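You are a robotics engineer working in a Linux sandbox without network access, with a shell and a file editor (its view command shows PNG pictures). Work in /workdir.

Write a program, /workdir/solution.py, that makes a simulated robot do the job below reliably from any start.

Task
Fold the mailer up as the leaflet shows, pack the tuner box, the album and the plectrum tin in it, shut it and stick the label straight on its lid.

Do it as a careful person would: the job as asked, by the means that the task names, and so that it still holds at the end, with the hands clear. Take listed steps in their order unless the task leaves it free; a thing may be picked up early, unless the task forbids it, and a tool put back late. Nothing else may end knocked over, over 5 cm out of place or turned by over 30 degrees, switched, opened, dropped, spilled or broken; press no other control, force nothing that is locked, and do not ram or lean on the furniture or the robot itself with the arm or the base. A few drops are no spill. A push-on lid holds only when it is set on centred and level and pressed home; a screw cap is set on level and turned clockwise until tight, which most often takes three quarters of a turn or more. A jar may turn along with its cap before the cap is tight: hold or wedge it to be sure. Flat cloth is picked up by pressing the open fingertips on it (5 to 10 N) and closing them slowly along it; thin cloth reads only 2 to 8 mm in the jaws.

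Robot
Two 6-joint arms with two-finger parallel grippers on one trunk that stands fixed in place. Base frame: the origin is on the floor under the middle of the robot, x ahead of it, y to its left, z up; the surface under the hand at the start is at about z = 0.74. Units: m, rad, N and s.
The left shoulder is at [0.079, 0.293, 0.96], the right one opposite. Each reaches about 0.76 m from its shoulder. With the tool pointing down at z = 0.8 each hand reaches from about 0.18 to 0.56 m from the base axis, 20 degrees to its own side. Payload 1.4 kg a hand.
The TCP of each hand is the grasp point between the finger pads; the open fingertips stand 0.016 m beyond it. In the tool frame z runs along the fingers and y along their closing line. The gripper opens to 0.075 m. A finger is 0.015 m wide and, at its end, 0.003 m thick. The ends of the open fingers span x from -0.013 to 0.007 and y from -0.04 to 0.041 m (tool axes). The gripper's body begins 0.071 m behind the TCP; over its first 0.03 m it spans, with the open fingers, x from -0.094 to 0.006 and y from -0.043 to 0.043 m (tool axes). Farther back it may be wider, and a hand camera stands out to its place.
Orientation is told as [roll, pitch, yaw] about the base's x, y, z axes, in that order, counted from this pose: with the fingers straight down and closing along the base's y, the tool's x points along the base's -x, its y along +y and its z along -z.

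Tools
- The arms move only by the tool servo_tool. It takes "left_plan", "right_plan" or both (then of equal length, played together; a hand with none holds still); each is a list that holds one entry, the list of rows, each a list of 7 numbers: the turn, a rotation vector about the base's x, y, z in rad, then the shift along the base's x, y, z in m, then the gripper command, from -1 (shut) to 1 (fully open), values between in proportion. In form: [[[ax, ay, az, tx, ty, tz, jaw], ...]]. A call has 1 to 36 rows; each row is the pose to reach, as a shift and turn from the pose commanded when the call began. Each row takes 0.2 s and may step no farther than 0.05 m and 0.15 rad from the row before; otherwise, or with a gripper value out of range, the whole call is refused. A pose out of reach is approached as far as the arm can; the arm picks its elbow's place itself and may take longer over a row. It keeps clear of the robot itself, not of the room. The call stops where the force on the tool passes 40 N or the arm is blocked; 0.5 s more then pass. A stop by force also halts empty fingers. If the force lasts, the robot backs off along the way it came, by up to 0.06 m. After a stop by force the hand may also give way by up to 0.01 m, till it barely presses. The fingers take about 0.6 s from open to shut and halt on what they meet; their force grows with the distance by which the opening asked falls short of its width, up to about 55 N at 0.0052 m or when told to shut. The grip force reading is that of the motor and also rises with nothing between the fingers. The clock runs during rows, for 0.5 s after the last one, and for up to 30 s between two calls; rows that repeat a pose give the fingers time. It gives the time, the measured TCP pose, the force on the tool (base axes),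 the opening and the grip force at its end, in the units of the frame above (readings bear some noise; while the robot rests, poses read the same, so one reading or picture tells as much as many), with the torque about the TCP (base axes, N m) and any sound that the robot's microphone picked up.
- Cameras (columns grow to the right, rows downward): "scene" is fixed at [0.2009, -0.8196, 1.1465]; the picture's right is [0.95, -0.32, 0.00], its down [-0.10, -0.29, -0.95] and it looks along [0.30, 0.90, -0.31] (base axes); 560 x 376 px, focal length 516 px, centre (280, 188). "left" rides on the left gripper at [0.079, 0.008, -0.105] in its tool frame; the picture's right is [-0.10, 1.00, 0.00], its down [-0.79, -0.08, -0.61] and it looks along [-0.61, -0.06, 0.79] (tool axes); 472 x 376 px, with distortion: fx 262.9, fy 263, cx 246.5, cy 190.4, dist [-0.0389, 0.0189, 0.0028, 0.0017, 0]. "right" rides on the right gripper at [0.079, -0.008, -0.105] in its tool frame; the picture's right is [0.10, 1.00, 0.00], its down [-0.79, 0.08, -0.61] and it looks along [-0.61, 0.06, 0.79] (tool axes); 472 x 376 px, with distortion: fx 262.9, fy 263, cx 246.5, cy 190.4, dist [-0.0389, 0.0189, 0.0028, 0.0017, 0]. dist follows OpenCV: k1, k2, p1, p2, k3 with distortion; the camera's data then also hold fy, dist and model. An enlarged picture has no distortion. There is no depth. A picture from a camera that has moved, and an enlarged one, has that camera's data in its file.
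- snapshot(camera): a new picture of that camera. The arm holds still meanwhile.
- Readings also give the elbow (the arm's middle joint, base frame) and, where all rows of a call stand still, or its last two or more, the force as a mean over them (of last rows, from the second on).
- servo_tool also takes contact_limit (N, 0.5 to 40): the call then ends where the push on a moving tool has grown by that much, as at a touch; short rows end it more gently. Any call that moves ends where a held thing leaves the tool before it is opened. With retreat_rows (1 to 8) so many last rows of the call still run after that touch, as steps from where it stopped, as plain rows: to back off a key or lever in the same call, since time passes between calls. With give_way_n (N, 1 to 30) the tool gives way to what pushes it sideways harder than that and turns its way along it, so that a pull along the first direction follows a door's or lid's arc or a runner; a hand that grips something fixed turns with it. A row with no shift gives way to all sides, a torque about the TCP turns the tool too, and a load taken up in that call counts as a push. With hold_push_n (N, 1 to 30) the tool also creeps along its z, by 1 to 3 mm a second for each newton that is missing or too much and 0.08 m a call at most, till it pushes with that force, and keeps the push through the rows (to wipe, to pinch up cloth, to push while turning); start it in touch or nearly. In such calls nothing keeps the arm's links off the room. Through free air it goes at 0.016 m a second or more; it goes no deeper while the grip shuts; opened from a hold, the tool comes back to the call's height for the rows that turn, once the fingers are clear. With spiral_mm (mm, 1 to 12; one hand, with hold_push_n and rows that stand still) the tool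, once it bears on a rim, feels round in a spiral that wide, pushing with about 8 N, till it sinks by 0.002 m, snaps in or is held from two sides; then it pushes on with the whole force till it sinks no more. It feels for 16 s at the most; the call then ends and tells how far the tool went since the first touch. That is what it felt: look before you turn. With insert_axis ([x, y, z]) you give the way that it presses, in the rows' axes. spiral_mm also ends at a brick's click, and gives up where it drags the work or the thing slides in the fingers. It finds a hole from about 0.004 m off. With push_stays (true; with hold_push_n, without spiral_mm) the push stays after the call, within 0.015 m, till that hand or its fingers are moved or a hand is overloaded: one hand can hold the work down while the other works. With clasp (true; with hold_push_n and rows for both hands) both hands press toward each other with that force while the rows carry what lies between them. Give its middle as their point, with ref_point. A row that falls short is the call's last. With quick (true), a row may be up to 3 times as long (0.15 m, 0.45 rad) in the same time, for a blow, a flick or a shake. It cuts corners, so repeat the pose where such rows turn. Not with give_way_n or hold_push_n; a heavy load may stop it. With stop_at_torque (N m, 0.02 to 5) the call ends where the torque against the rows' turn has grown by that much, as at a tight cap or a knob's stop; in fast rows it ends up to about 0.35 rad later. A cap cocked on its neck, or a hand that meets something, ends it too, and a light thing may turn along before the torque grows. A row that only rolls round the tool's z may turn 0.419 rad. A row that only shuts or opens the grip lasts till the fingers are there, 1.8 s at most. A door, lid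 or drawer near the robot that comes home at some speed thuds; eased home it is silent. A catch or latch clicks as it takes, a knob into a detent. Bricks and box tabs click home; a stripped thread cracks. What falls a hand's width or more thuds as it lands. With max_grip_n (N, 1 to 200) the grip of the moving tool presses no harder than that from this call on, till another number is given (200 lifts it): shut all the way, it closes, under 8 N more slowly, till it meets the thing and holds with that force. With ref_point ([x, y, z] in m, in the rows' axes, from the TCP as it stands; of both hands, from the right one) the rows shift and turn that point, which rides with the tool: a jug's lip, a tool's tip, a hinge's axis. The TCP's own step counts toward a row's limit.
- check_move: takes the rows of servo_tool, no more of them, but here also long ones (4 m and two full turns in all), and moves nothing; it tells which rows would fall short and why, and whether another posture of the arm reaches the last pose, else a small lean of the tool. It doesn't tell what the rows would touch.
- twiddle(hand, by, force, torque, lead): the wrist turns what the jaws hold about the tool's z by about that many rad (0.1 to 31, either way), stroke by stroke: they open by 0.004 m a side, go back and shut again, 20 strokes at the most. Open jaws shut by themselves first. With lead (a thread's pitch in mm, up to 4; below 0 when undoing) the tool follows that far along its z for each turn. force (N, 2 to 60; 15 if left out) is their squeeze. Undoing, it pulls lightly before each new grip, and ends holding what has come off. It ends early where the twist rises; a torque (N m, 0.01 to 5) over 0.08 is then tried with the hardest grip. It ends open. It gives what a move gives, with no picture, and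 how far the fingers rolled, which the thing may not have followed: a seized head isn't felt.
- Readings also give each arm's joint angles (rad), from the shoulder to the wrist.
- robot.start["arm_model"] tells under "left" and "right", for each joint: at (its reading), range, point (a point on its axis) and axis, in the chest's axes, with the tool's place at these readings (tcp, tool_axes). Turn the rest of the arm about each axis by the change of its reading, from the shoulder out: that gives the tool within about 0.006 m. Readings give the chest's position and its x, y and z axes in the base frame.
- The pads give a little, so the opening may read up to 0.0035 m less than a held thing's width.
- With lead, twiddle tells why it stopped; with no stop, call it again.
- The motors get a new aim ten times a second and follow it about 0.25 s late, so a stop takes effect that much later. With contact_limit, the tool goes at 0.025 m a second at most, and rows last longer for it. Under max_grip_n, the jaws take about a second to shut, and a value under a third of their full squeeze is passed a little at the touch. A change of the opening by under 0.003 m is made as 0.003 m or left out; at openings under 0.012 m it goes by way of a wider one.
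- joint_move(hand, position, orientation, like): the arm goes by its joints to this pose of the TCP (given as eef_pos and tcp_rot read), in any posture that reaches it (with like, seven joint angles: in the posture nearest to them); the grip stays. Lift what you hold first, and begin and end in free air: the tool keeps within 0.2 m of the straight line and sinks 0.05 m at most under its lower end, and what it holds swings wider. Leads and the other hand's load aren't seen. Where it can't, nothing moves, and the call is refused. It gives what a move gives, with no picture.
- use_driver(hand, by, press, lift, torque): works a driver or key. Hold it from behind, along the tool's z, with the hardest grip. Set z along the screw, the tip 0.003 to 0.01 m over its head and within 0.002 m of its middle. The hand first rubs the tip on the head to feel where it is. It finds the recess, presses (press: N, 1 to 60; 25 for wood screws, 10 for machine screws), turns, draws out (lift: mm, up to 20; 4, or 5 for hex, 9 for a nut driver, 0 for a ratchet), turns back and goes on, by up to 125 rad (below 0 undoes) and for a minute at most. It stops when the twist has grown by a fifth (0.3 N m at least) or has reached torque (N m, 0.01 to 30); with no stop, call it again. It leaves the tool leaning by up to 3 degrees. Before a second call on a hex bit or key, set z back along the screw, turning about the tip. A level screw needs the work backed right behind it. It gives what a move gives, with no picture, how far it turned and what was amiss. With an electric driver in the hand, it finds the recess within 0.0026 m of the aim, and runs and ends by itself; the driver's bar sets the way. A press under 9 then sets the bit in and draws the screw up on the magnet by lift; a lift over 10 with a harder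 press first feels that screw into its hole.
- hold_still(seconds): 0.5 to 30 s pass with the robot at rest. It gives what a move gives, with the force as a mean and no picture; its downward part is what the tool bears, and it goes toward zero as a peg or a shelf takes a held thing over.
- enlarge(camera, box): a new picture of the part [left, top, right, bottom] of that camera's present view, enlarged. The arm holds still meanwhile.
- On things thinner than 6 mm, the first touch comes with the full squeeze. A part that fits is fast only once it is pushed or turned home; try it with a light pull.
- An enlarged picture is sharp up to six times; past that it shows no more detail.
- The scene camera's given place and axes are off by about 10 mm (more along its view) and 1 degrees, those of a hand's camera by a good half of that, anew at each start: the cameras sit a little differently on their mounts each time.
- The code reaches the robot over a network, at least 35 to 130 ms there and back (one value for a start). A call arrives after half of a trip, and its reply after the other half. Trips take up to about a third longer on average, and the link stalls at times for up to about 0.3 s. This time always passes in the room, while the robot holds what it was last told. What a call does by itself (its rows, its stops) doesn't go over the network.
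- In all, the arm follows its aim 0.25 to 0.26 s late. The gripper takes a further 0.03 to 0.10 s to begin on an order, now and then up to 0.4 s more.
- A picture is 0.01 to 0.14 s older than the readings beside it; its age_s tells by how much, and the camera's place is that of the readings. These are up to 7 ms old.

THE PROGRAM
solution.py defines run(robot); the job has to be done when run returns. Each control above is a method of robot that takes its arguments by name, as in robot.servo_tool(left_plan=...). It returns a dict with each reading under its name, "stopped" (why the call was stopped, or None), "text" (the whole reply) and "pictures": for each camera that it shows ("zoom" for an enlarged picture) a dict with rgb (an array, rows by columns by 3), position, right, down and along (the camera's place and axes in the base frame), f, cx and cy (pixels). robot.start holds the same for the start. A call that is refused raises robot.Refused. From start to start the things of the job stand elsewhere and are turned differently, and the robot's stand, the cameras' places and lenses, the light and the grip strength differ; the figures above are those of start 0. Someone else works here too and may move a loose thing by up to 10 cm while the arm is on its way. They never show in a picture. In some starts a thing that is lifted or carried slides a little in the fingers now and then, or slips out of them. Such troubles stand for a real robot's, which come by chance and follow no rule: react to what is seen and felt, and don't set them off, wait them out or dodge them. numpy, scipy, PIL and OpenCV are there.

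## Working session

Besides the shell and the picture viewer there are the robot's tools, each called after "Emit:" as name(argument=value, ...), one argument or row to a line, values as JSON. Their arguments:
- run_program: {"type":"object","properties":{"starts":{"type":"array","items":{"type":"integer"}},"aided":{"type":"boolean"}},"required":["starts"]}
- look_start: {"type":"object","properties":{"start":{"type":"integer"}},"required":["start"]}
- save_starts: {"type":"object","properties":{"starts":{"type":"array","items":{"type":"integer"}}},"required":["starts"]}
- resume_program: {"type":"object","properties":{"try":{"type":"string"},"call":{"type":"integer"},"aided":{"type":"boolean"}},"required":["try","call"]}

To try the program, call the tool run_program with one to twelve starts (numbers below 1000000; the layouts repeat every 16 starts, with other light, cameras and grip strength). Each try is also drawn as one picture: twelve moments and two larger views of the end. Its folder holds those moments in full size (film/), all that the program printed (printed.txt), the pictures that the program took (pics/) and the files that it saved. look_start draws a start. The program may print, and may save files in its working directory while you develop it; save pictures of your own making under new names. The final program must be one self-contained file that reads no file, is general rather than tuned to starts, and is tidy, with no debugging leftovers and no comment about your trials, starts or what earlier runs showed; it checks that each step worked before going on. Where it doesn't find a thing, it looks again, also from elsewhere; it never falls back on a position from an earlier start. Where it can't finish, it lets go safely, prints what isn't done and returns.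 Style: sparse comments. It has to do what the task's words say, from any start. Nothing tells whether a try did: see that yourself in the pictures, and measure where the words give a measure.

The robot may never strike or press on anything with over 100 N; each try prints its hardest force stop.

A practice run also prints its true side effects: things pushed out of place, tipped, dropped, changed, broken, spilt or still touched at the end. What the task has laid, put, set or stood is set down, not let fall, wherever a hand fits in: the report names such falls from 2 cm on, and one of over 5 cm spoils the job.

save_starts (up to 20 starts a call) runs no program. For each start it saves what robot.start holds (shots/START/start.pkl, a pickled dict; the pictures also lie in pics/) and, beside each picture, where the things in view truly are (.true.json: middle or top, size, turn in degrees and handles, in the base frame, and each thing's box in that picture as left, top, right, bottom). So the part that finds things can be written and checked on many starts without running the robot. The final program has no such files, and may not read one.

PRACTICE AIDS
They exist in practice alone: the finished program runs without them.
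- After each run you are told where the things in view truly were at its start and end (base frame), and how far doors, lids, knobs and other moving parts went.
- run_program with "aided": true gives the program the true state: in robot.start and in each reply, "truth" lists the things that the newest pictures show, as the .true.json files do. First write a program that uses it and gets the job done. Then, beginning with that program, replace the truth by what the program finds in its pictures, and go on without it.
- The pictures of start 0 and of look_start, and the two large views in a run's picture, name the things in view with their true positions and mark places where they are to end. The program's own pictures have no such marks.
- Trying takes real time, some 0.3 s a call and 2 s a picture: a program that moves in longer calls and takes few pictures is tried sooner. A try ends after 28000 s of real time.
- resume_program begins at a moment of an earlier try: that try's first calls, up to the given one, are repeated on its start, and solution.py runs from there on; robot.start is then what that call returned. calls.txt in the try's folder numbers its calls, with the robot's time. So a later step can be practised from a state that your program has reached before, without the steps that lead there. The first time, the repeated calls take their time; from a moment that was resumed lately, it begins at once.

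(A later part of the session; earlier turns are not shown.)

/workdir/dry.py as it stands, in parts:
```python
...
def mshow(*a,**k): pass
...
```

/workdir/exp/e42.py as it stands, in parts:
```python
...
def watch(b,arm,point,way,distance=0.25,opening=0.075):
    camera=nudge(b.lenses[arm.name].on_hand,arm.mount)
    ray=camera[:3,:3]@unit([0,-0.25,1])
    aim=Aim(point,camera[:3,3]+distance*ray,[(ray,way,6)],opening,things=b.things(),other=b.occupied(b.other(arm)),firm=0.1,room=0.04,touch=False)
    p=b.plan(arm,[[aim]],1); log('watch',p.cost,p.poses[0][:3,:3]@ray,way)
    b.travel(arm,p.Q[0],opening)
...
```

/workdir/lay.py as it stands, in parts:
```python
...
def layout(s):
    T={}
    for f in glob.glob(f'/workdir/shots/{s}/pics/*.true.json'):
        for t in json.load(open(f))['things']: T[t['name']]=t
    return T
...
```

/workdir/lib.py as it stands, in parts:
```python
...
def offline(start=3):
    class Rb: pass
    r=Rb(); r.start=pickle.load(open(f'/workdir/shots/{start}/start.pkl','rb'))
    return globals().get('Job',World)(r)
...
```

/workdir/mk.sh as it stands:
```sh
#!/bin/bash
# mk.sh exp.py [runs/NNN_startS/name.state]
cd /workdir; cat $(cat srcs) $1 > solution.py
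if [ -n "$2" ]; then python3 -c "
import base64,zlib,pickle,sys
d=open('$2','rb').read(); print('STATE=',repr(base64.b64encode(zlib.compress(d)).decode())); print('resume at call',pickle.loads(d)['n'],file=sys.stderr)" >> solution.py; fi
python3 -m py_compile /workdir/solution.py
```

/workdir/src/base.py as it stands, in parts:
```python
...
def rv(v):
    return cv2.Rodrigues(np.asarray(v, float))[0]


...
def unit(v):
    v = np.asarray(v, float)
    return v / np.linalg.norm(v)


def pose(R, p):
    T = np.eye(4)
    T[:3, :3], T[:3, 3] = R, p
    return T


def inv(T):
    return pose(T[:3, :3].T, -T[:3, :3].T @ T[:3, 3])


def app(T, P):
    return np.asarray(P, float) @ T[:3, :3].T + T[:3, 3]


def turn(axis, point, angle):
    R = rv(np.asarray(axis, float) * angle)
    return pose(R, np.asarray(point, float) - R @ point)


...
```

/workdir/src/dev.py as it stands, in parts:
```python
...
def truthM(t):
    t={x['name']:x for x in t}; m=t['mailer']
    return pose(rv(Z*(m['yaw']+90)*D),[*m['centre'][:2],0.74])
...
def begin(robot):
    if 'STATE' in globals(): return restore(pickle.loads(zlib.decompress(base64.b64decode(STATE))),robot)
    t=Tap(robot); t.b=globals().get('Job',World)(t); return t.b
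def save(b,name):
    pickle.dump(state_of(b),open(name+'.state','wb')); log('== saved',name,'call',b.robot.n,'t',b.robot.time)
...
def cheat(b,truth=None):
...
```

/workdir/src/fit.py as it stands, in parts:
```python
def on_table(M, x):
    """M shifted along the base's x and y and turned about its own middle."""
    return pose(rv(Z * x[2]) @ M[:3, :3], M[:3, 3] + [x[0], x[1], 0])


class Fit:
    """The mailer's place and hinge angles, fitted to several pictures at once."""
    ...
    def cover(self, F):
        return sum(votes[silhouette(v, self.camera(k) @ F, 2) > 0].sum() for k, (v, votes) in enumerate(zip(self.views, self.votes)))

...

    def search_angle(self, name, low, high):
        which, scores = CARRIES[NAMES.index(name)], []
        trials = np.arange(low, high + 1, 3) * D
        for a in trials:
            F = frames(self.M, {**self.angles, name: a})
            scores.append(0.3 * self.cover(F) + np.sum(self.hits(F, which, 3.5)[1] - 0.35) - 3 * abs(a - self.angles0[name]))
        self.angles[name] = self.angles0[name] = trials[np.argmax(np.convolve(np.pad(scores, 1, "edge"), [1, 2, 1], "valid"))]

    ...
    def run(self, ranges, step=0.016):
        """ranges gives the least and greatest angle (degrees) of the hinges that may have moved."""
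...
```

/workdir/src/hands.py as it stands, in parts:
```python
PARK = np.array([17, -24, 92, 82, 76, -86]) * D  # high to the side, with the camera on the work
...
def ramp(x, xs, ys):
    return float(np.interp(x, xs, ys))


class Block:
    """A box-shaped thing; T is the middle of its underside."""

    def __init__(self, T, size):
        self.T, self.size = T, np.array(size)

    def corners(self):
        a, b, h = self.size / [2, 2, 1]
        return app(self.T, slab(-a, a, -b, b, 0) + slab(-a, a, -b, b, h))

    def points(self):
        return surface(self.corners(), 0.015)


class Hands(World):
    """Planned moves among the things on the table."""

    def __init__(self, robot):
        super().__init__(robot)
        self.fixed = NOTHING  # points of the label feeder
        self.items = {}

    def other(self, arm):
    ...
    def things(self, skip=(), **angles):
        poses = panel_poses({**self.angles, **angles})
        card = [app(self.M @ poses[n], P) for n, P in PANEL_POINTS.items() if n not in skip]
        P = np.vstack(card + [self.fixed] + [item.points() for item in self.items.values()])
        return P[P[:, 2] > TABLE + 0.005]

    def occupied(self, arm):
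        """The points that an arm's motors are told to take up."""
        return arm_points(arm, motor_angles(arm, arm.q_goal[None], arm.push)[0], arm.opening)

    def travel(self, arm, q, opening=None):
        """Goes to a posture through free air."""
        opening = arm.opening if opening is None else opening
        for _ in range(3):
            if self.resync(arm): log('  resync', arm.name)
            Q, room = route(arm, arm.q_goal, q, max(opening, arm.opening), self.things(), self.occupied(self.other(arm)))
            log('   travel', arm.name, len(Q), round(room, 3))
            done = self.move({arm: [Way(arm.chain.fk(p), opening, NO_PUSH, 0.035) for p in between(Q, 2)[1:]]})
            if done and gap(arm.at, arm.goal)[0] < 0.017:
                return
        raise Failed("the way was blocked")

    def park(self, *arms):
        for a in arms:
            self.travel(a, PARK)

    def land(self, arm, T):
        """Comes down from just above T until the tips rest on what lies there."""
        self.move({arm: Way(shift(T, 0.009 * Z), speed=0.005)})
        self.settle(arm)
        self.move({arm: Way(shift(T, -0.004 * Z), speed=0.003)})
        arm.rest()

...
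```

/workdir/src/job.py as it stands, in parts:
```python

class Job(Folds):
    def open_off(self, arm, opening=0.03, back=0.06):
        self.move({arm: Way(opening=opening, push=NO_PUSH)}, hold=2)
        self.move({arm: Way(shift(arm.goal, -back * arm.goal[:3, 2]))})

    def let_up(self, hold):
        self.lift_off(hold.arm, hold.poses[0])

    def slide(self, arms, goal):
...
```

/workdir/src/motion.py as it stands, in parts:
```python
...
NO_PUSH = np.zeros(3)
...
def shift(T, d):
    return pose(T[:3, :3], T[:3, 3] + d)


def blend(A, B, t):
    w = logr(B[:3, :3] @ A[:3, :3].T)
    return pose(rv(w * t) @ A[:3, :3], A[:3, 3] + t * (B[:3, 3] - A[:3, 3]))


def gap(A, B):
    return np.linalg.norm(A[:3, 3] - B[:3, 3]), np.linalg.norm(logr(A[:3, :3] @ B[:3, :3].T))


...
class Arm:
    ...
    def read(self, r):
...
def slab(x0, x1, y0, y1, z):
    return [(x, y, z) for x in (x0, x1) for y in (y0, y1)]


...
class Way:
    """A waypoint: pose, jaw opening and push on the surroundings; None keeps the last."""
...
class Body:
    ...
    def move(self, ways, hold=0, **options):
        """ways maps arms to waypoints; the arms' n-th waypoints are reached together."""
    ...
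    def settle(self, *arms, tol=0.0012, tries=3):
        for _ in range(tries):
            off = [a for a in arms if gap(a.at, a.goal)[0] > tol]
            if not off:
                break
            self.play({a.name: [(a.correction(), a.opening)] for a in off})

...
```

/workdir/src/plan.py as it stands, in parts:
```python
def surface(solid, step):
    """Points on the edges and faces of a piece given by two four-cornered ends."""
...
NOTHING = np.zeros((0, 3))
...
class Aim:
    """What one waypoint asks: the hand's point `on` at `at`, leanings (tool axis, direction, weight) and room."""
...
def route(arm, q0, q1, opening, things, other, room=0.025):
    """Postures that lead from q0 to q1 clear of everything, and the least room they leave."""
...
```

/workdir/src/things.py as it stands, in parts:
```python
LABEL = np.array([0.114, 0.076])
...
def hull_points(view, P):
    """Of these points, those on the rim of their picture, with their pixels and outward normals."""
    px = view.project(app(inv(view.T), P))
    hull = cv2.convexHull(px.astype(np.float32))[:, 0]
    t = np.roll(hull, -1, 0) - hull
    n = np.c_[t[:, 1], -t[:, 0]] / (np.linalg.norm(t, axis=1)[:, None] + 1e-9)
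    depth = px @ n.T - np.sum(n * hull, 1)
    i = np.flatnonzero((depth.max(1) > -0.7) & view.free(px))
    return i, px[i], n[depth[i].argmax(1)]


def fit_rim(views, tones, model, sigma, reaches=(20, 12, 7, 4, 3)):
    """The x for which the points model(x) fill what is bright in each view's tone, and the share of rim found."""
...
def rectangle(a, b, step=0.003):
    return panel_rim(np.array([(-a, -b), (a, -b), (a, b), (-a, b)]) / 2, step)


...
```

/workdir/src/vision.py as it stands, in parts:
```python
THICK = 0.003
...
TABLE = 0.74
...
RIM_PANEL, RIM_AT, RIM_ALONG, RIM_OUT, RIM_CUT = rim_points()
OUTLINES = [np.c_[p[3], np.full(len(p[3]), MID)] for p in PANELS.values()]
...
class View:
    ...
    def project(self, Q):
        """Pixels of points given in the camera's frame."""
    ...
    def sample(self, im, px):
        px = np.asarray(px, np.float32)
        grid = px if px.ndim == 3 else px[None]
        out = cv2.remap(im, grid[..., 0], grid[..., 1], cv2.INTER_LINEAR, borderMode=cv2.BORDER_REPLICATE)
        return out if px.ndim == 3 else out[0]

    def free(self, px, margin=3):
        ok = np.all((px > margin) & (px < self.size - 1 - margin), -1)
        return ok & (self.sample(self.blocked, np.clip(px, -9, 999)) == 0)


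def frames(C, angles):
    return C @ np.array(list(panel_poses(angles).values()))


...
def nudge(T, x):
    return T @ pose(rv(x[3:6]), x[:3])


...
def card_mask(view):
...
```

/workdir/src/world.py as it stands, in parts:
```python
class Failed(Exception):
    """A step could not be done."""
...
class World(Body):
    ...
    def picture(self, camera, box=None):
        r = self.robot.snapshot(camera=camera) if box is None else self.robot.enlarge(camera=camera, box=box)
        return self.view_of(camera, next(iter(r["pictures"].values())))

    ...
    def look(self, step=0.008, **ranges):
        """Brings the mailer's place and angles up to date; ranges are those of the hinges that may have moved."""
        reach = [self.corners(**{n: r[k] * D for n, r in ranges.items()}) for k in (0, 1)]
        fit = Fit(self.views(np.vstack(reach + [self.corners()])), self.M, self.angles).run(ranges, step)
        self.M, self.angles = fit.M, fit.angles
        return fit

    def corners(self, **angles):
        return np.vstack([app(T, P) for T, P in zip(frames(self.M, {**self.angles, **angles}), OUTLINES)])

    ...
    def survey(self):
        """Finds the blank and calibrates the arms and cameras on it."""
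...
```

View /workdir/pics/m.png

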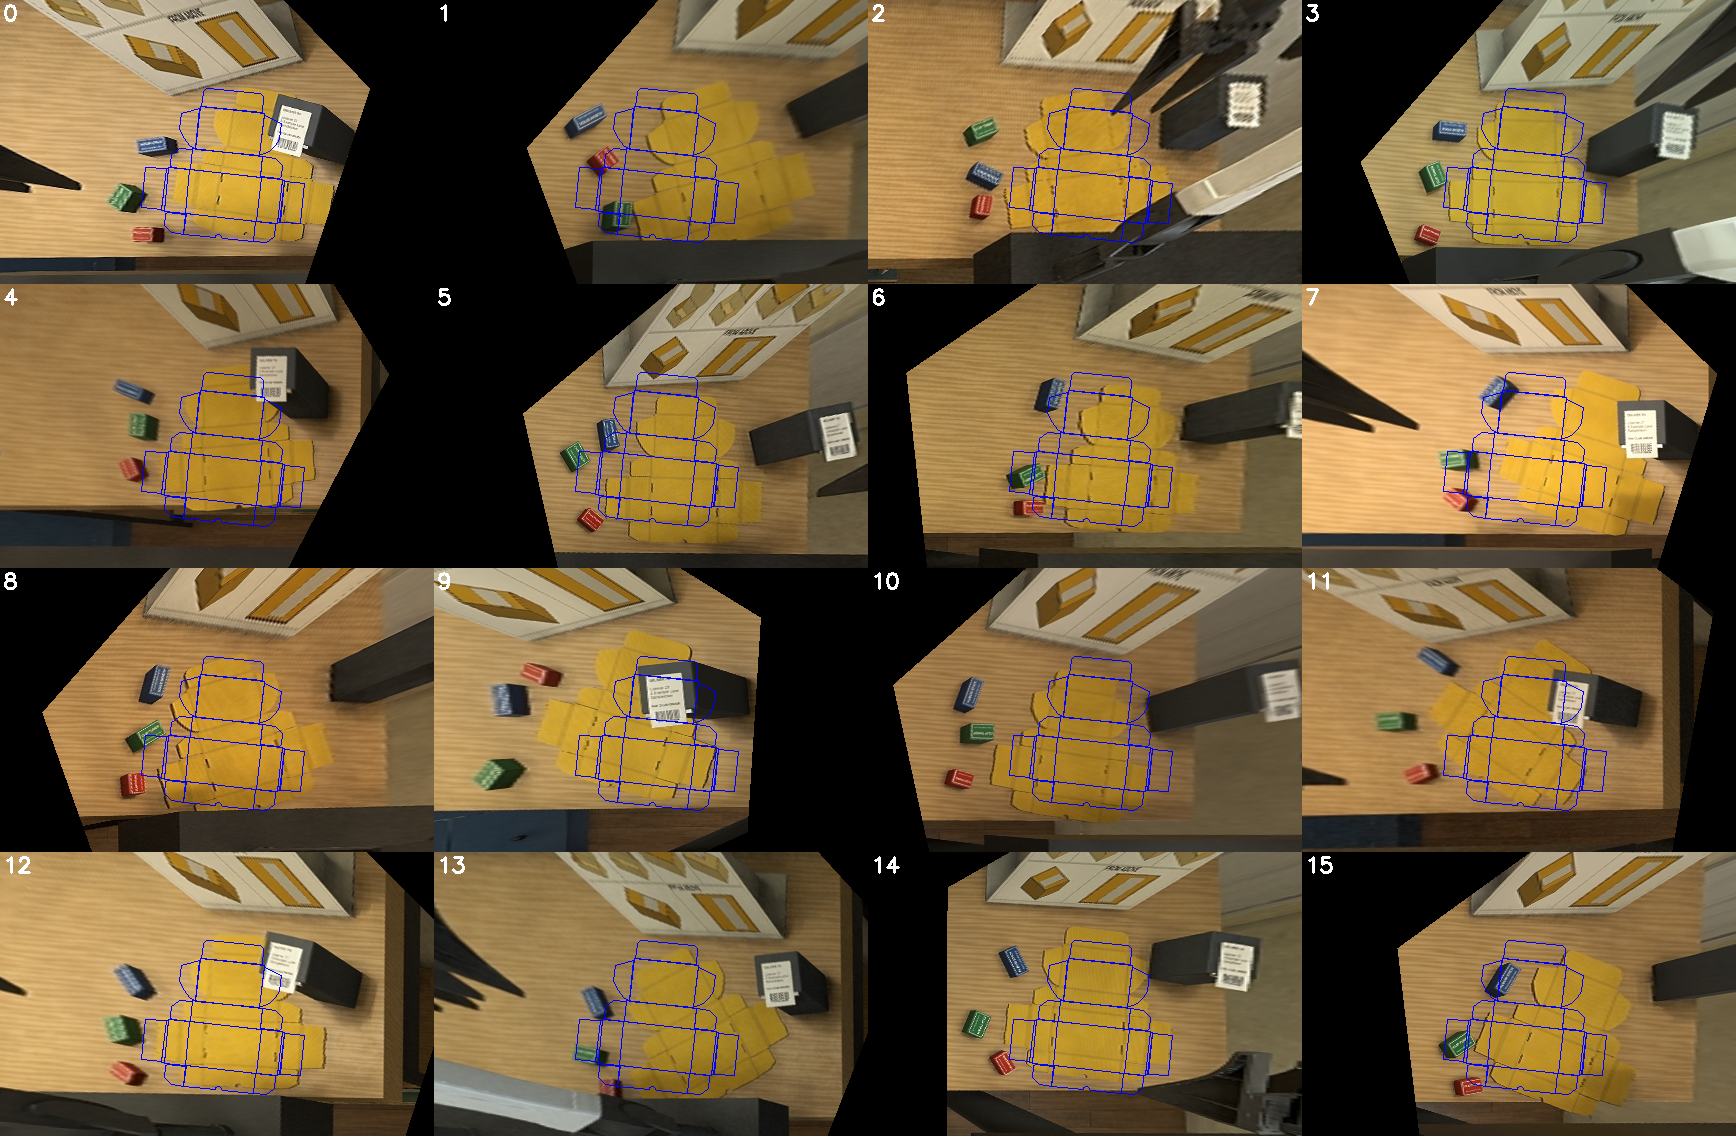

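```bash
cd /workdir && cat >> src/things.py <<'E'


class Block:
    """A box-shaped thing; T is the middle of its underside."""

    def __init__(self, T, size):
        self.T, self.size = T, np.array(size)

    def corners(self):
        a, b, h = self.size / [2, 2, 1]
        return app(self.T, slab(-a, a, -b, b, 0) + slab(-a, a, -b, b, h))

    def points(self):
        return surface(self.corners(), 0.015)


ITEMS = {"tuner box": (0.07, 0.048, 0.018), "album": (0.085, 0.04, 0.016), "plectrum tin": (0.06, 0.045, 0.016)}
FEEDER = (0.118, 0.12, 0.075)
CELL = 0.003
GRID = np.stack(np.meshgrid(np.arange(0.1, 0.9, CELL), np.arange(-0.66, 0.66, CELL), indexing="ij"), -1)


def colour(view, name):
    """1 where a picture has this thing's colour, with its print closed over."""
    r, g, b = np.moveaxis(view.im, 2, 0)
    mask = {"tuner box": lambda: (g > 1.03 * r + 2) & (g > 1.1 * b + 2),
            "album": lambda: (b > 0.98 * r + 2) & (b > 0.97 * g) & (b > 0.98 * r + 0.1 * g + 4),
            "plectrum tin": lambda: (r - 2 * g + b > 0.16 * r + 3) & (r > 1.2 * b + 10),
            "label": lambda: (b > 0.68 * g) & (b > 0.62 * r) & (b > 0.55 * np.percentile(g, 90))}[name]()
    size = max(3, int(0.008 * view.f[0] / max(view.T[2, 3] - TABLE, 0.2))) | 1
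    return cv2.morphologyEx(mask.astype(np.float32), cv2.MORPH_CLOSE, np.ones((size, size)))


def from_above(view, image, height):
    """An image laid out on the plane at that height over the table, and which cells the camera sees."""
    Q = app(inv(view.T), np.dstack([GRID, np.full(GRID.shape[:2], TABLE + height)]))
    px = view.project(Q)
    return view.sample(image, px), view.free(px) & (Q[..., 2] > 0.05) & (np.linalg.norm(Q[..., :2], axis=-1) < 1.3 * Q[..., 2])


def cells(P):
    return np.round((P[:, :2] - GRID[0, 0])[:, ::-1] / CELL * 16).astype(np.int32)


def match(layers, yaws):
    """The best place and turn for rectangles (size, offset, weight) laid on maps, and its score."""
    n, best = int(0.13 / CELL), (-np.inf, None)
    for yaw in yaws:
        R, score = rv(Z * yaw * D), 0
        for votes, (a, b), offset, weight in layers:
            shape = np.zeros((2 * n + 1,) * 2, np.float32)
            corners = (rectangle(a, b, 1) + [offset, 0]) @ R[:2, :2].T
            cv2.fillPoly(shape, [cells(corners + GRID[n, n])], 1, shift=4)
            score = score + cv2.filter2D(votes.astype(np.float32), -1, shape * weight / shape.sum(), borderType=cv2.BORDER_CONSTANT)
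        k = np.unravel_index(score.argmax(), score.shape)
        best = max(best, (score[k], pose(R, [*GRID[k], TABLE])), key=lambda b: b[0])
    return best


def merged(views, images, height):
    """The mean of several images on one plane, the nearer cameras counting more."""
    total, weight = 0, 1e-3
    for v, image in zip(views, images):
        flat, seen = from_above(v, image, height)
        w = seen * (0.3 / np.linalg.norm(GRID - v.T[:2, 3], axis=-1).clip(0.2)) ** 2
        total, weight = total + w * flat, weight + w
    return total / weight


def find_item(views, name, level=0.0):
    """Where an item lies; None if the pictures don't show it."""
    a, b, h = ITEMS[name]
    tones = [colour(v, name) for v in views]
    votes = merged(views, tones, level + 0.7 * h)
    score, T = match([(votes, (a, b), 0, 2.2), (votes, (a + 0.03, b + 0.03), 0, -2.2)], range(0, 180, 15))
    T[2, 3] += level
    edges = np.vstack([np.c_[rectangle(a, b), np.full(len(rectangle(a, b)), z)] for z in (0, h)])
    x, share = fit_rim(views, [100 * cv2.GaussianBlur(t, (0, 0), 1) for t in tones], lambda x: app(on_table(T, x), edges), (0.01, 0.01, 0.4))
    log('   item', name, round(score, 2), round(share, 2))
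    return Block(on_table(T, x), ITEMS[name]) if score > 0.55 else None


def find_label(views):
    """The label's pose on the feeder, x leading away from its free end; None if the pictures don't show it."""
    tones = [colour(v, "label") for v in views]
    white = merged(views, tones, FEEDER[2]) * (GRID[..., 0] > 0.33)
    dark = merged(views, [((v.im[..., 0] < 1.25 * v.im[..., 2] + 6) & (t == 0)).astype(np.float32) for v, t in zip(views, tones)], FEEDER[2])
    score, T = match([(white, LABEL, 0, 1), (dark, FEEDER[:2], 0.026, 2), (dark, LABEL, 0, -1)], range(-60, 61, 6))
    T[2, 3] += FEEDER[2]
    rim = np.c_[rectangle(*LABEL), np.zeros(len(rectangle(*LABEL)))]
    x, share = fit_rim(views, [v.im[..., 2] for v in views], lambda x: app(shift(on_table(T, x), x[3] * Z), rim), (0.01, 0.01, 0.2, 0.002), (12, 7, 4, 3))
    log('   label', round(score, 2), round(share, 2))
    return shift(on_table(T, x), x[3] * Z) if score > 1.1 else None
E
python3 - <<'E'
s=open('/workdir/src/hands.py').read()
a=s.index('class Block:'); b=s.index('class Hands')
open('/workdir/src/hands.py','w').write(s[:a]+s[b:])
E
ls runs/044_start0 runs/046_start3 | head -60; cat > t1.py <<'E'
exec(open('lib.py').read())
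from lay import layout
t0=time.time()
for s in range(16):
    b=offline(s); T=layout(s); vs=list(b.lenses.values()); o=[]
    def log(*a): o.append(a[-2:])
    for n in ITEMS:
        it=find_item(vs,n)
        o.append(None if it is None else (((it.T[:2,3]-T[n]['centre'][:2])*1000).round(),round((np.arctan2(it.T[1,0],it.T[0,0])/D-T[n]['yaw']+90)%180-90)))
    L=find_label(vs); n='label'
    o.append(None if L is None else (((L[:2,3]-T[n]['centre'][:2])*1000).round(),round((np.arctan2(L[1,0],L[0,0])/D-T[n]['yaw'])%180-90)))
    print(s,' '.join(str(x) for x in o).replace('np.float32','').replace('np.float64','').replace('array','').replace('(','').replace(')',''))
print(time.time()-t0)
E
python3 t1.py
```

```text
runs/044_start0:
calls.txt
film
film.png
log.txt
pics
printed.txt
shot0001.pkl
shot0004.pkl
shot0007.pkl
shot0010.pkl
shot0012.pkl
shot0014.pkl
shot0016.pkl
shot0018.pkl
shot0021.pkl
shot0023.pkl
shot0025.pkl
shot0027.pkl
shot0029.pkl
shot0031.pkl
shot0032.pkl
solution.py
survey.state
trace.txt

runs/046_start3:
back.state
bear-1.state
bear1.state
calls.txt
fears.state
film
film.png
front.state
log.txt
pics
printed.txt
prised.state
shot0003.pkl
shot0006.pkl
shot0009.pkl
shot0011.pkl
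shot0013.pkl
shot0015.pkl
shot0017.pkl
shot0020.pkl
shot0022.pkl
shot0024.pkl
shot0026.pkl
shot0028.pkl
shot0030.pkl
shot0031.pkl
shot0034.pkl
shot0035.pkl
shot0036.pkl
shot0040.pkl
shot0050.pkl
shot0051.pkl
shot0052.pkl
0 0.78, 0.29 [0., 7.], -2 0.82, 0.21 [-7.,  5.], 8 0.91, 0.7 [-18., -20.], 0 1.53, 0.77 [-19.,  -8.], -1
1 0.81, 0.14 [  2., -14.], 44 0.85, 0.33 [1., 1.], 0 1.04, 0.5 [-6.,  1.], -1 1.24, 0.69 [-17.,  21.], 3
2 0.99, 0.34 [-14.,  -9.], -9 0.36, 0.28 None 1.03, 0.35 [-9., -2.], -1 1.43, 0.53 [-40.,  12.], -89
3 0.84, 0.36 [ 5., -6.], -1 0.87, 0.42 [13., -9.], 0 0.92, 0.26 [-16.,   6.], -20 1.33, 0.62 [-20.,  19.], 88
4 0.54, 0.23 None 0.83, 0.36 [-19., -48.], -1 0.37, 0.19 None 1.44, 0.93 [-10., -14.], -1
5 0.9, 0.5 [-17.,   4.], 0 0.87, 0.39 [-18.,  12.], -3 1.05, 0.43 [-0., 23.], -2 1.44, 0.45 [ 11., -27.], -1
6 0.98, 0.28 [-15.,   4.], -2 0.78, 0.17 [-47.,  -1.], 11 1.07, 0.19 [-9., 10.], -2 1.27, 0.34 [-29.,  28.], 84
7 0.97, 0.45 [-9., 23.], 0 0.71, 0.14 [-15.,  19.], 6 1.09, 0.41 [-13.,  22.], 0 1.54, 0.56 [5., 5.], -2
8 0.93, 0.25 [-23.,  14.], -1 0.69, 0.22 [-4.,  3.], -16 0.68, 0.36 [ 13., -12.], 5 1.11, 0.35 [-20.,  44.], 62
9 1.07, 0.28 [-12.,  12.], 1 0.65, 0.31 [-447.,  321.], 82 1.02, 0.23 [-19.,  26.], 2 1.53, 0.44 [-6., 54.], 5
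10 0.89, 0.42 [-14.,  13.], -1 0.93, 0.42 [-13.,  11.], 5 0.74, 0.31 [-1.,  7.], 1 1.54, 0.42 [-6., 35.], 49
11 0.69, 0.32 [-26.,  59.], -12 0.9, 0.38 [-31.,  21.], 0 0.8, 0.24 [-29.,  42.], -86 1.38, 0.54 [-49.,   6.], -1
12 0.91, 0.39 [ 1., -8.], 1 0.76, 0.22 [ 3., -4.], 16 1.07, 0.34 [ -2., -14.], 1 1.59, 0.83 [12., -1.], -1
13 1.06, 0.33 [ 2., -1.], -3 0.92, 0.43 [15., -1.], 0 0.5, 0.32 None 1.52, 0.65 [-10.,  -1.], -3
14 1.01, 0.45 [-16.,  -4.], -2 0.86, 0.34 [-14.,  -1.], 0 1.16, 0.51 [-19.,  -2.], -1 1.37, 0.74 [-12.,  33.], 2
15 1.0, 0.51 [21., 14.], -2 0.8, 0.29 [10.,  7.], 4 1.07, 0.4 [15., 17.], -3 1.67, 0.64 [-1., 39.], 5
17.799315452575684
```

```bash
cd /workdir && python3 - <<'E'
s=open('src/things.py').read()
s=s.replace('''def find_item(views, name, level=0.0):
    """Where an item lies; None if the pictures don't show it."""''','''def find_item(views, name, where, level=0.0):
    """An item within the cells `where`; None if the pictures don't show it."""''')
s=s.replace("votes = merged(views, tones, level + 0.7 * h)","votes = merged(views, tones, level + 0.7 * h) * where")
s+='''

def bare_table(views):
    """The cells in which some camera sees the table or the card on it."""
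    bare = np.zeros(GRID.shape[:2], bool)
    for v in views:
        card, table = card_mask(v)
        flat, seen = from_above(v, (card | table).astype(np.float32), 0.0)
        bare |= seen & (flat > 0.5)
    return cv2.medianBlur(bare.astype(np.uint8), 5) > 0


def covered(outlines, margin=0.0):
    """The cells within a margin of these convex outlines."""
    mask = np.ones(GRID.shape[:2], np.uint8)
    for P in outlines:
        cv2.fillConvexPoly(mask, cv2.convexHull(cells(P)), 0, shift=4)
    return cv2.distanceTransform(mask, cv2.DIST_L2, 5) * CELL <= margin


def flat_outlines(M):
    return [app(M, P) for P in OUTLINES]


def yaw_of(T):
    return np.arctan2(T[1, 0], T[0, 0])
'''
open('src/things.py','w').write(s)

s=open('src/hands.py').read()
s=s.replace('''        self.fixed = NOTHING  # points of the label feeder
        self.items = {}
''','''        self.fixed = NOTHING  # points of the label feeder
        self.items, self.label = {}, None
''')
s=s.replace("[item.points() for item in self.items.values()]","[item.points() for n, item in self.items.items() if n not in skip]")
s=s.replace('''def travel(self, arm, q, opening=None):''','''def travel(self, arm, q, opening=None, room=0.025):''')
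s=s.replace('''Q, room = route(arm, arm.q_goal, q, max(opening, arm.opening), self.things(), self.occupied(self.other(arm)))
            log('   travel', arm.name, len(Q), round(room, 3))''','''Q, least = route(arm, arm.q_goal, q, max(opening, arm.opening, arm.width), self.things(), self.occupied(self.other(arm)), room)
            log('   travel', arm.name, len(Q), round(least, 3))''')
s=s.replace('''    def land(self, arm, T):''','''    def watch(self, arm, point, way, distance):
        """Points a hand's camera at a place, along that way."""
        camera = nudge(self.lenses[arm.name].on_hand, arm.mount)
        ray = camera[:3, :3] @ unit([0, -0.25, 1])
        aim = Aim(point, camera[:3, 3] + distance * ray, [(ray, unit(way), 6)], 0.075, things=self.things(),
                  other=self.occupied(self.other(arm)), firm=0.1, room=0.04, touch=False)
        self.travel(arm, self.plan(arm, [[aim]], 1).Q[0], 0.075)

    def land(self, arm, T):''')
open('src/hands.py','w').write(s)

s=open('src/world.py').read()
s=s.replace('''        fit = Fit(self.views(np.vstack(reach + [self.corners()])), self.M, self.angles).run(ranges, step)
''','''        fit = Fit(self.views(np.vstack(reach + [self.corners()])), self.M, self.angles).run(ranges, step)
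        if fit.share < 0.5:
            wide = Fit([self.picture(c) for c in self.lenses], self.M, self.angles)
            wide.search_round()
            fit = max(fit, wide.run(ranges), key=lambda f: f.share)
''')
open('src/world.py','w').write(s)

s=open('src/fit.py').read()
s=s.replace('''    def search_angle(''','''    def search_round(self):
        """A coarse search, for a mailer that has been moved far."""
        P = frames(np.eye(4), self.angles)
        places = [on_table(self.M, np.subtract(m, (4, 4, 3)) * [0.035, 0.035, 0.2]) for m in np.ndindex(9, 9, 7)]
        self.M = self.M0 = max(places, key=lambda M: self.cover(M @ P))

    def search_angle(''')
open('src/fit.py','w').write(s)
E
cat > src/table.py <<'E'


STATION = np.array([0.365, 0.008, -4 * D])  # where the mailer suits both arms best
GRIP = 25.0  # N on the things to be packed
DRAG = 10.0  # N with which each hand presses on the blank to slide it


def placed(x):
    return pose(rv(Z * x[2]), [x[0], x[1], TABLE])


class Table(Folds):
    """Finding the things on the table and moving them about."""

    def overview(self):
        """Finds the things to be packed and the label, and maps the free table."""
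        self.edge = self.corners()[:, 0].min() - 0.01
        views = []
        for arm in (self.left, self.right):
            for point, way, distance in (([0.68, 0.06 * arm.side], [0.7, -0.25 * arm.side, -1], 0.4), ([0.44, 0.31 * arm.side], [0.25, 0, -1], 0.4)):
                self.watch(arm, [*point, TABLE], way, distance)
                views.append(self.picture(arm.name))
        views.append(self.picture("scene"))
        for name in ITEMS:
            self.seek_item(name, views)
        self.seek_label(views)
        self.bare = bare_table(views) | covered([item.corners() for item in self.items.values()], 0.015) | covered(flat_outlines(self.M), 0.009)
        self.bare &= ~covered([self.fixed], 0.012)

    def search(self, find, views, spots):
        """What find makes of these pictures, or else of new ones taken of these spots."""
        found = find(views) if views else None
        for spot in spots:
            if found is not None:
                break
            arm = self.left if spot[1] > -0.03 else self.right
            self.watch(arm, [*spot[:2], TABLE], [0.3, 0, -1], 0.33)
            found = find([self.picture(arm.name), self.picture("scene")])
        return found

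    def seek_item(self, name, views=()):
        last = [self.items.pop(name).T[:2, 3]] if name in self.items else []
        spots = last + [(0.33, 0.25), (0.55, 0.2), (0.45, 0.45), (0.35, 0.0), (0.45, -0.3)]
        item = self.search(lambda v: find_item(v, name, GRID[..., 0] > self.edge), views, spots)
        if item is None:
            raise Failed("the %s was not found" % name)
        self.items[name] = item

    def seek_label(self, views=()):
        last = [] if self.label is None else [self.label[:2, 3]]
        self.label = self.search(find_label, views, last + [(0.5, -0.25), (0.5, -0.42), (0.5, 0.3)])
        if self.label is None:
            raise Failed("the label was not found")
        feeder = Block(self.label @ pose(np.eye(3), [0.026, 0, -FEEDER[2]]), FEEDER)
        self.fixed = np.vstack([feeder.points(), Block(self.label, [*LABEL, 0.001]).points()])

    def best_station(self, edge):
        """The handiest place for the flat blank that is clear of the feeder and the leaflet and behind that edge."""
        room = cv2.distanceTransform((self.bare | (GRID[..., 0] < 0.35)).astype(np.uint8), cv2.DIST_L2, 5) * CELL
        rim = RIM_AT[RIM_CUT]

        def cost(x):
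            P = app(placed(x), rim)
            near = np.maximum(0.02 - room[tuple((cells(P) // 16)[:, ::-1].T)], 0)
            return np.sum(((x - STATION) / [0.015, 0.025, 7 * D]) ** 2) + np.sum((near / 0.012) ** 2) + (max(edge - P[:, 0].min(), 0) / 0.004) ** 2
        return placed(min((STATION + np.subtract(k, (7, 4, 4)) * [0.007, 0.01, 3 * D] for k in np.ndindex(16, 9, 9)), key=cost))

    def clear_way(self, stations):
        """Sets aside what lies where the blank and the hands are to go."""
        outlines = [P for M in stations for t in (0, 0.33, 0.67, 1) for P in flat_outlines(blend(self.M, M, t))[::1 if t else 99]]
        needed = covered(outlines, 0.02) | covered([P for M in stations for P in flat_outlines(M)], 0.05)
        for name in sorted(ITEMS, key=lambda n: -self.items[n].T[1, 3]):
            if (covered([self.items[name].corners()]) & needed).any():
                self.set_aside(name, *self.fetch(name))

    def grip_plan(self, arm, name):
        item, choices = self.items[name], []
        things, opening = self.things([name]), min(item.size[1] + 0.026, 0.075)
        reach = item.T[:3, 3] - arm.chain.point[0]
        for s in (-1, 1):
            along, across = s * item.T[:3, 0], s * item.T[:3, 1]
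            leans = [(Y, -across, 9), (Y, 0.0, 15), (Z, -Z * np.cos(0.33) - along * np.sin(0.33), 6)]
            offset = -np.sign(along @ reach) * ramp(np.linalg.norm(reach[:2]), (0.5, 0.6), (0, item.size[0] / 2 - 0.018))
            down = Aim(item.T[:3, 3] + offset * along + 0.002 * Z, leans=leans, opening=opening, things=things, other=self.occupied(self.other(arm)))
            choices.append([Aim(down.at + 0.05 * Z, leans=leans, opening=opening, things=things), down])
        return self.plan(arm, choices, 10)

    def fetch(self, name):
        """Takes an item across its width; gives the arm and the item's pose in the hand."""
        for _ in range(5):
            item = self.items[name]
            arm = self.left if item.T[1, 3] > -0.1 else self.right
            plan = self.grip_plan(arm, name); log(name, np.round(plan.costs), plan.choice)
            self.travel(arm, plan.Q[0], plan.aims[0].opening)
            self.settle(arm, tol=0.002, tries=2)
            view = self.picture(arm.name)
            seen = find_item([view], name, covered([item.corners()], 0.04))
            if seen is None:
                self.seek_item(name)
                continue
            self.items[name], error = seen, seen.T[:3, 3] - item.T[:3, 3]
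            twist = (yaw_of(seen.T) - yaw_of(item.T) + np.pi / 2) % np.pi - np.pi / 2; log('   seen', (error * 1000).round(1), round(twist / D))
            if np.linalg.norm(error) > 0.015 or abs(twist) > 0.2:
                continue
            above, down = [shift(turn(Z, item.T[:3, 3], twist) @ T, error) for T in plan.poses]
            self.move({arm: Way(above)})
            self.land(arm, down)
            self.move({arm: Way(shift(arm.goal, 0.002 * Z))})
            self.move({arm: Way(opening=0.0)}, hold=6, max_grip_n=GRIP); mshow(self, arm, 'grip')
            if abs(arm.width - item.size[1]) < 0.007:
                across = unit(arm.at[:3, 1] * [-1, -1, 0])
                middle = seen.T[:3, 3] + across * (across @ (arm.at[:3, 3] - seen.T[:3, 3]))
                del self.items[name]
                return arm, inv(arm.at) @ pose(np.c_[np.cross(across, Z), across, Z], middle)
            self.move({arm: [Way(opening=0.075), Way(), Way(), Way(above)]}, max_grip_n=200)
            self.seek_item(name)
        raise Failed("the %s could not be picked up" % name)

    def put_plan(self, arm, held, width, places, firm):
        """Ways to set a held thing down at one of these places, each reached by a row of offsets."""
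        choices, things = [], self.things()
        for T, offsets in places:
            leans = [(held[:3, 0], T[:3, 0], firm), (held[:3, 2], Z, 40)]
            choices.append([Aim(T[:3, 3] + d, held[:3, 3], leans, width + 0.012, things=things, other=self.occupied(self.other(arm)))
                            for d in (*offsets, 0)])
        return self.plan(arm, choices, 2)

    def put(self, name, held, plan, lift):
        """Carries an item along a plan and sets it down; False if it slipped out on the way."""
        arm, width = plan.arm, ITEMS[name][1]
        self.move({arm: Way(shift(arm.goal, lift * Z), speed=0.015)})
        self.travel(arm, plan.Q[0], 0.0, 0.035)
        if arm.width > width - 0.008:
            self.move({arm: [Way(T, speed=0.02) for T in plan.poses[:-1]]})
        if arm.width < width - 0.008:
            self.move({arm: Way(opening=0.05)}, max_grip_n=200)
            return False
        self.move({arm: Way(shift(plan.poses[-1], 0.012 * Z), speed=0.012)})
        self.land(arm, plan.poses[-1]); mshow(self, arm, 'put')
        self.items[name] = Block(plan.poses[-1] @ held, ITEMS[name])
        self.move({arm: Way(opening=width + 0.012)}, hold=2, max_grip_n=200)
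        self.move({arm: Way(plan.poses[-2], speed=0.015)})
        return True

    def set_aside(self, name, arm, held):
        here = (arm.at @ held)[:3, 3]
        taken = covered([item.corners() for item in self.items.values()] + flat_outlines(self.M) + flat_outlines(placed(STATION)), 0.075)
        free = cv2.erode((self.bare & (GRID[..., 0] > self.edge)).astype(np.uint8), np.ones((31, 31), np.uint8)).astype(bool) & ~taken
        reach = np.linalg.norm(GRID - arm.chain.point[0][:2], axis=-1)
        cost = np.linalg.norm(GRID - here[:2], axis=-1) + 3 * np.abs(reach - np.clip(reach, 0.26, 0.45)) + 3 * np.maximum(0.39 - arm.side * GRID[..., 1], 0) + ~free
        spot = np.r_[GRID[np.unravel_index(cost.argmin(), cost.shape)], TABLE]
        inward = yaw_of(np.c_[arm.chain.point[0] - spot])
        plan = self.put_plan(arm, held, ITEMS[name][1], [(placed([*spot[:2], inward]), [0.04 * Z])], 2); log('aside', spot, np.round(plan.costs))
        if not self.put(name, held, plan, 0.04):
            self.seek_item(name)

    def drag_to(self, goal):
        """Slides the flat blank with the fingertips of both hands."""
        arms = self.left, self.right
        for _ in range(5):
            distance, angle = gap(self.M, goal)
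            if distance < 0.011 and angle < 3.5 * D:
                return
            plans = {}
            for a in arms:
                leans, points = [(Z, unit([0.1, -0.25 * a.side, -1]), 2)], [app(blend(self.M, goal, t), [0.01, 0.135 * a.side, THICK]) for t in (0, 0.5, 1)]
                aims = [Aim(p, leans=leans, push=-DRAG * Z, things=self.things()) for p in points]
                plans[a] = self.plan(a, [[Aim(points[0] + 0.03 * Z, leans=leans, things=self.things())] + aims], 4)
            for a in arms:
                self.travel(a, plans[a].Q[0], 0.0)
                self.land(a, plans[a].poses[1])
            pull = {a: 0.3 * DRAG * unit(p.aims[3].at - p.aims[1].at) * min(1, np.linalg.norm(p.aims[3].at - p.aims[1].at) / 0.01) for a, p in plans.items()}
            self.move({a: [Way(push=-DRAG * Z), Way(push=pull[a] - DRAG * Z), *[Way(T, speed=0.006) for T in p.poses[2:]], Way(push=-DRAG * Z)] for a, p in plans.items()})
            for a in arms: mshow(self, a, 'dragged')
            self.move({a: Way(push=NO_PUSH) for a in arms})
            self.move({a: Way(shift(a.goal, 0.05 * Z)) for a in arms})
            self.M = goal
            self.park(*arms)
            self.look(0.024)
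        raise Failed("the blank could not be slid into place")

    def pack(self, name, v, level):
        """Lays an item in the mailer at v, on what lies there up to that level."""
        for _ in range(4):
            arm, held = self.fetch(name)
            T = self.M @ pose(rv(Z * arm.side * np.pi / 2), [-0.002, v, THICK + level])
            over = (0.085 - level) * Z
            plan = self.put_plan(arm, held, ITEMS[name][1], [(T, [over + self.way(0, 1) * (0.2 * arm.side - v), over])], 25); log('pack', np.round(plan.costs))
            if max(plan.costs) > 15:
                self.set_aside(name, arm, held)
            elif self.put(name, held, plan, 0.04):
                return
            else:
                self.seek_item(name)
        raise Failed("the %s is not packed" % name)
E
sed -i 's#src/job.py#src/table.py src/job.py#' srcs; sed -i 's/^class Job(Folds):/class Job(Table):/' src/job.py
cat > t1.py <<'E'
exec(open('dry.py').read().split("if __name__")[0])
def layout(s):
    T={}
    for f in glob.glob(f'/workdir/shots/{s}/pics/*.true.json'):
        for t in json.load(open(f))['things']: T[t['name']]=t
    return T
for s in (0,1,4,5,6,7,9,11,13,14,15):
    b=offline(s); b.G=np.eye(4); cheat(b,list(layout(s).values())); b.right.q_goal=PARK; o=[]
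    for n in ITEMS:
        p=b.grip_plan(b.left,n); R=p.poses[1][:3,:3]
        o.append('%4.0f tilt %2.0f skew %3.0f lev %3.0f'%(p.cost,np.arccos(-R[2,2])/D,np.arcsin(R[:,1]@b.items[n].T[:3,0])/D,np.arcsin(R[2,1])/D))
    print(s,' | '.join(o))
E
time python3 t1.py
```

```text
0    5 tilt 15 skew   1 lev  -1 |    2 tilt 20 skew   0 lev   1 |    9 tilt 21 skew   0 lev   2
1   13 tilt  1 skew  -0 lev   1 |    2 tilt 18 skew  -0 lev  -1 |    3 tilt 17 skew   0 lev   1
4    2 tilt 17 skew   0 lev  -0 |   19 tilt 38 skew   8 lev  -4 |    4 tilt 16 skew  -0 lev   0
5    3 tilt 17 skew   0 lev   1 |    2 tilt 17 skew   0 lev   0 |    9 tilt 22 skew   1 lev  -2
6    5 tilt 16 skew  -1 lev  -1 |    2 tilt 22 skew   0 lev  -0 |    9 tilt 16 skew   1 lev  -2
7    4 tilt 18 skew   1 lev  -1 |    3 tilt 26 skew   0 lev   0 |    6 tilt 21 skew  -1 lev  -1
9    6 tilt 16 skew  -1 lev  -1 |    2 tilt 17 skew   0 lev   0 |   17 tilt 35 skew   8 lev  -5
11    2 tilt 19 skew   0 lev   1 |   45 tilt 43 skew -16 lev  -8 |    5 tilt 17 skew  -1 lev  -1
13    6 tilt 20 skew   1 lev   1 |    2 tilt 17 skew  -0 lev   0 |   39 tilt 23 skew  -0 lev   1
14    3 tilt 17 skew  -0 lev  -0 |    2 tilt 24 skew   0 lev  -0 |    7 tilt 14 skew   1 lev   1
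15    5 tilt 16 skew   1 lev  -1 |    2 tilt 18 skew   0 lev  -0 |   11 tilt 12 skew   1 lev  -2
real	0m7.519s
user	0m7.489s
sys	0m0.104s
```

```bash
cd /workdir && cat >> src/dev.py <<'E'

def tcheck(b):
    """own estimates against the truth, in mm and degrees"""
    T={t['name']:t for t in (b.robot.start.get('truth') or [])}; T.update({t['name']:t for t in b.robot.truth or []}); o=[]
    for n,P in [(n,i.T) for n,i in b.items.items()]+[('label',b.label)]:
        if n in T and P is not None:
            t=b.G@pose(rv(Z*(T[n]['yaw']+90*(n=='label'))*D),T[n]['centre']); o.append('%s %s %.0f'%(n[:5],((P-t)[:2,3]*1000).round(),((yaw_of(P)-yaw_of(t))/D+90)%180-90))
    log('  check',*o)
def where(M): return '(%.3f %.3f %.0f)'%(M[0,3],M[1,3],yaw_of(M)/D)
E
cat > exp/e44.py <<'E'
def run(robot):
    b=begin(robot); L,R=b.left,b.right
    b.survey(); b.G=b.M@inv(truthM(robot.start['truth'])); save(b,'survey')
    b.overview(); tcheck(b)
    b.stations=b.best_station(b.edge),b.best_station(b.edge-0.05); log(where(b.M),*map(where,b.stations))
    im=np.dstack([b.bare*200]*3).astype(np.uint8)
    for M,c in zip((b.M,*b.stations),((0,160,255),(255,0,0),(0,0,255))):
        for P in flat_outlines(M): cv2.polylines(im,[cells(P)],True,c,1,shift=4)
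    cv2.imwrite('map.png',im[::-1,::-1]); save(b,'overview')
    b.clear_way(b.stations); save(b,'cleared')
    b.drag_to(b.stations[0]); log(where(b.M)); save(b,'station'); tcheck(b)
E
./mk.sh exp/e44.py
```

```text
(no output)
```

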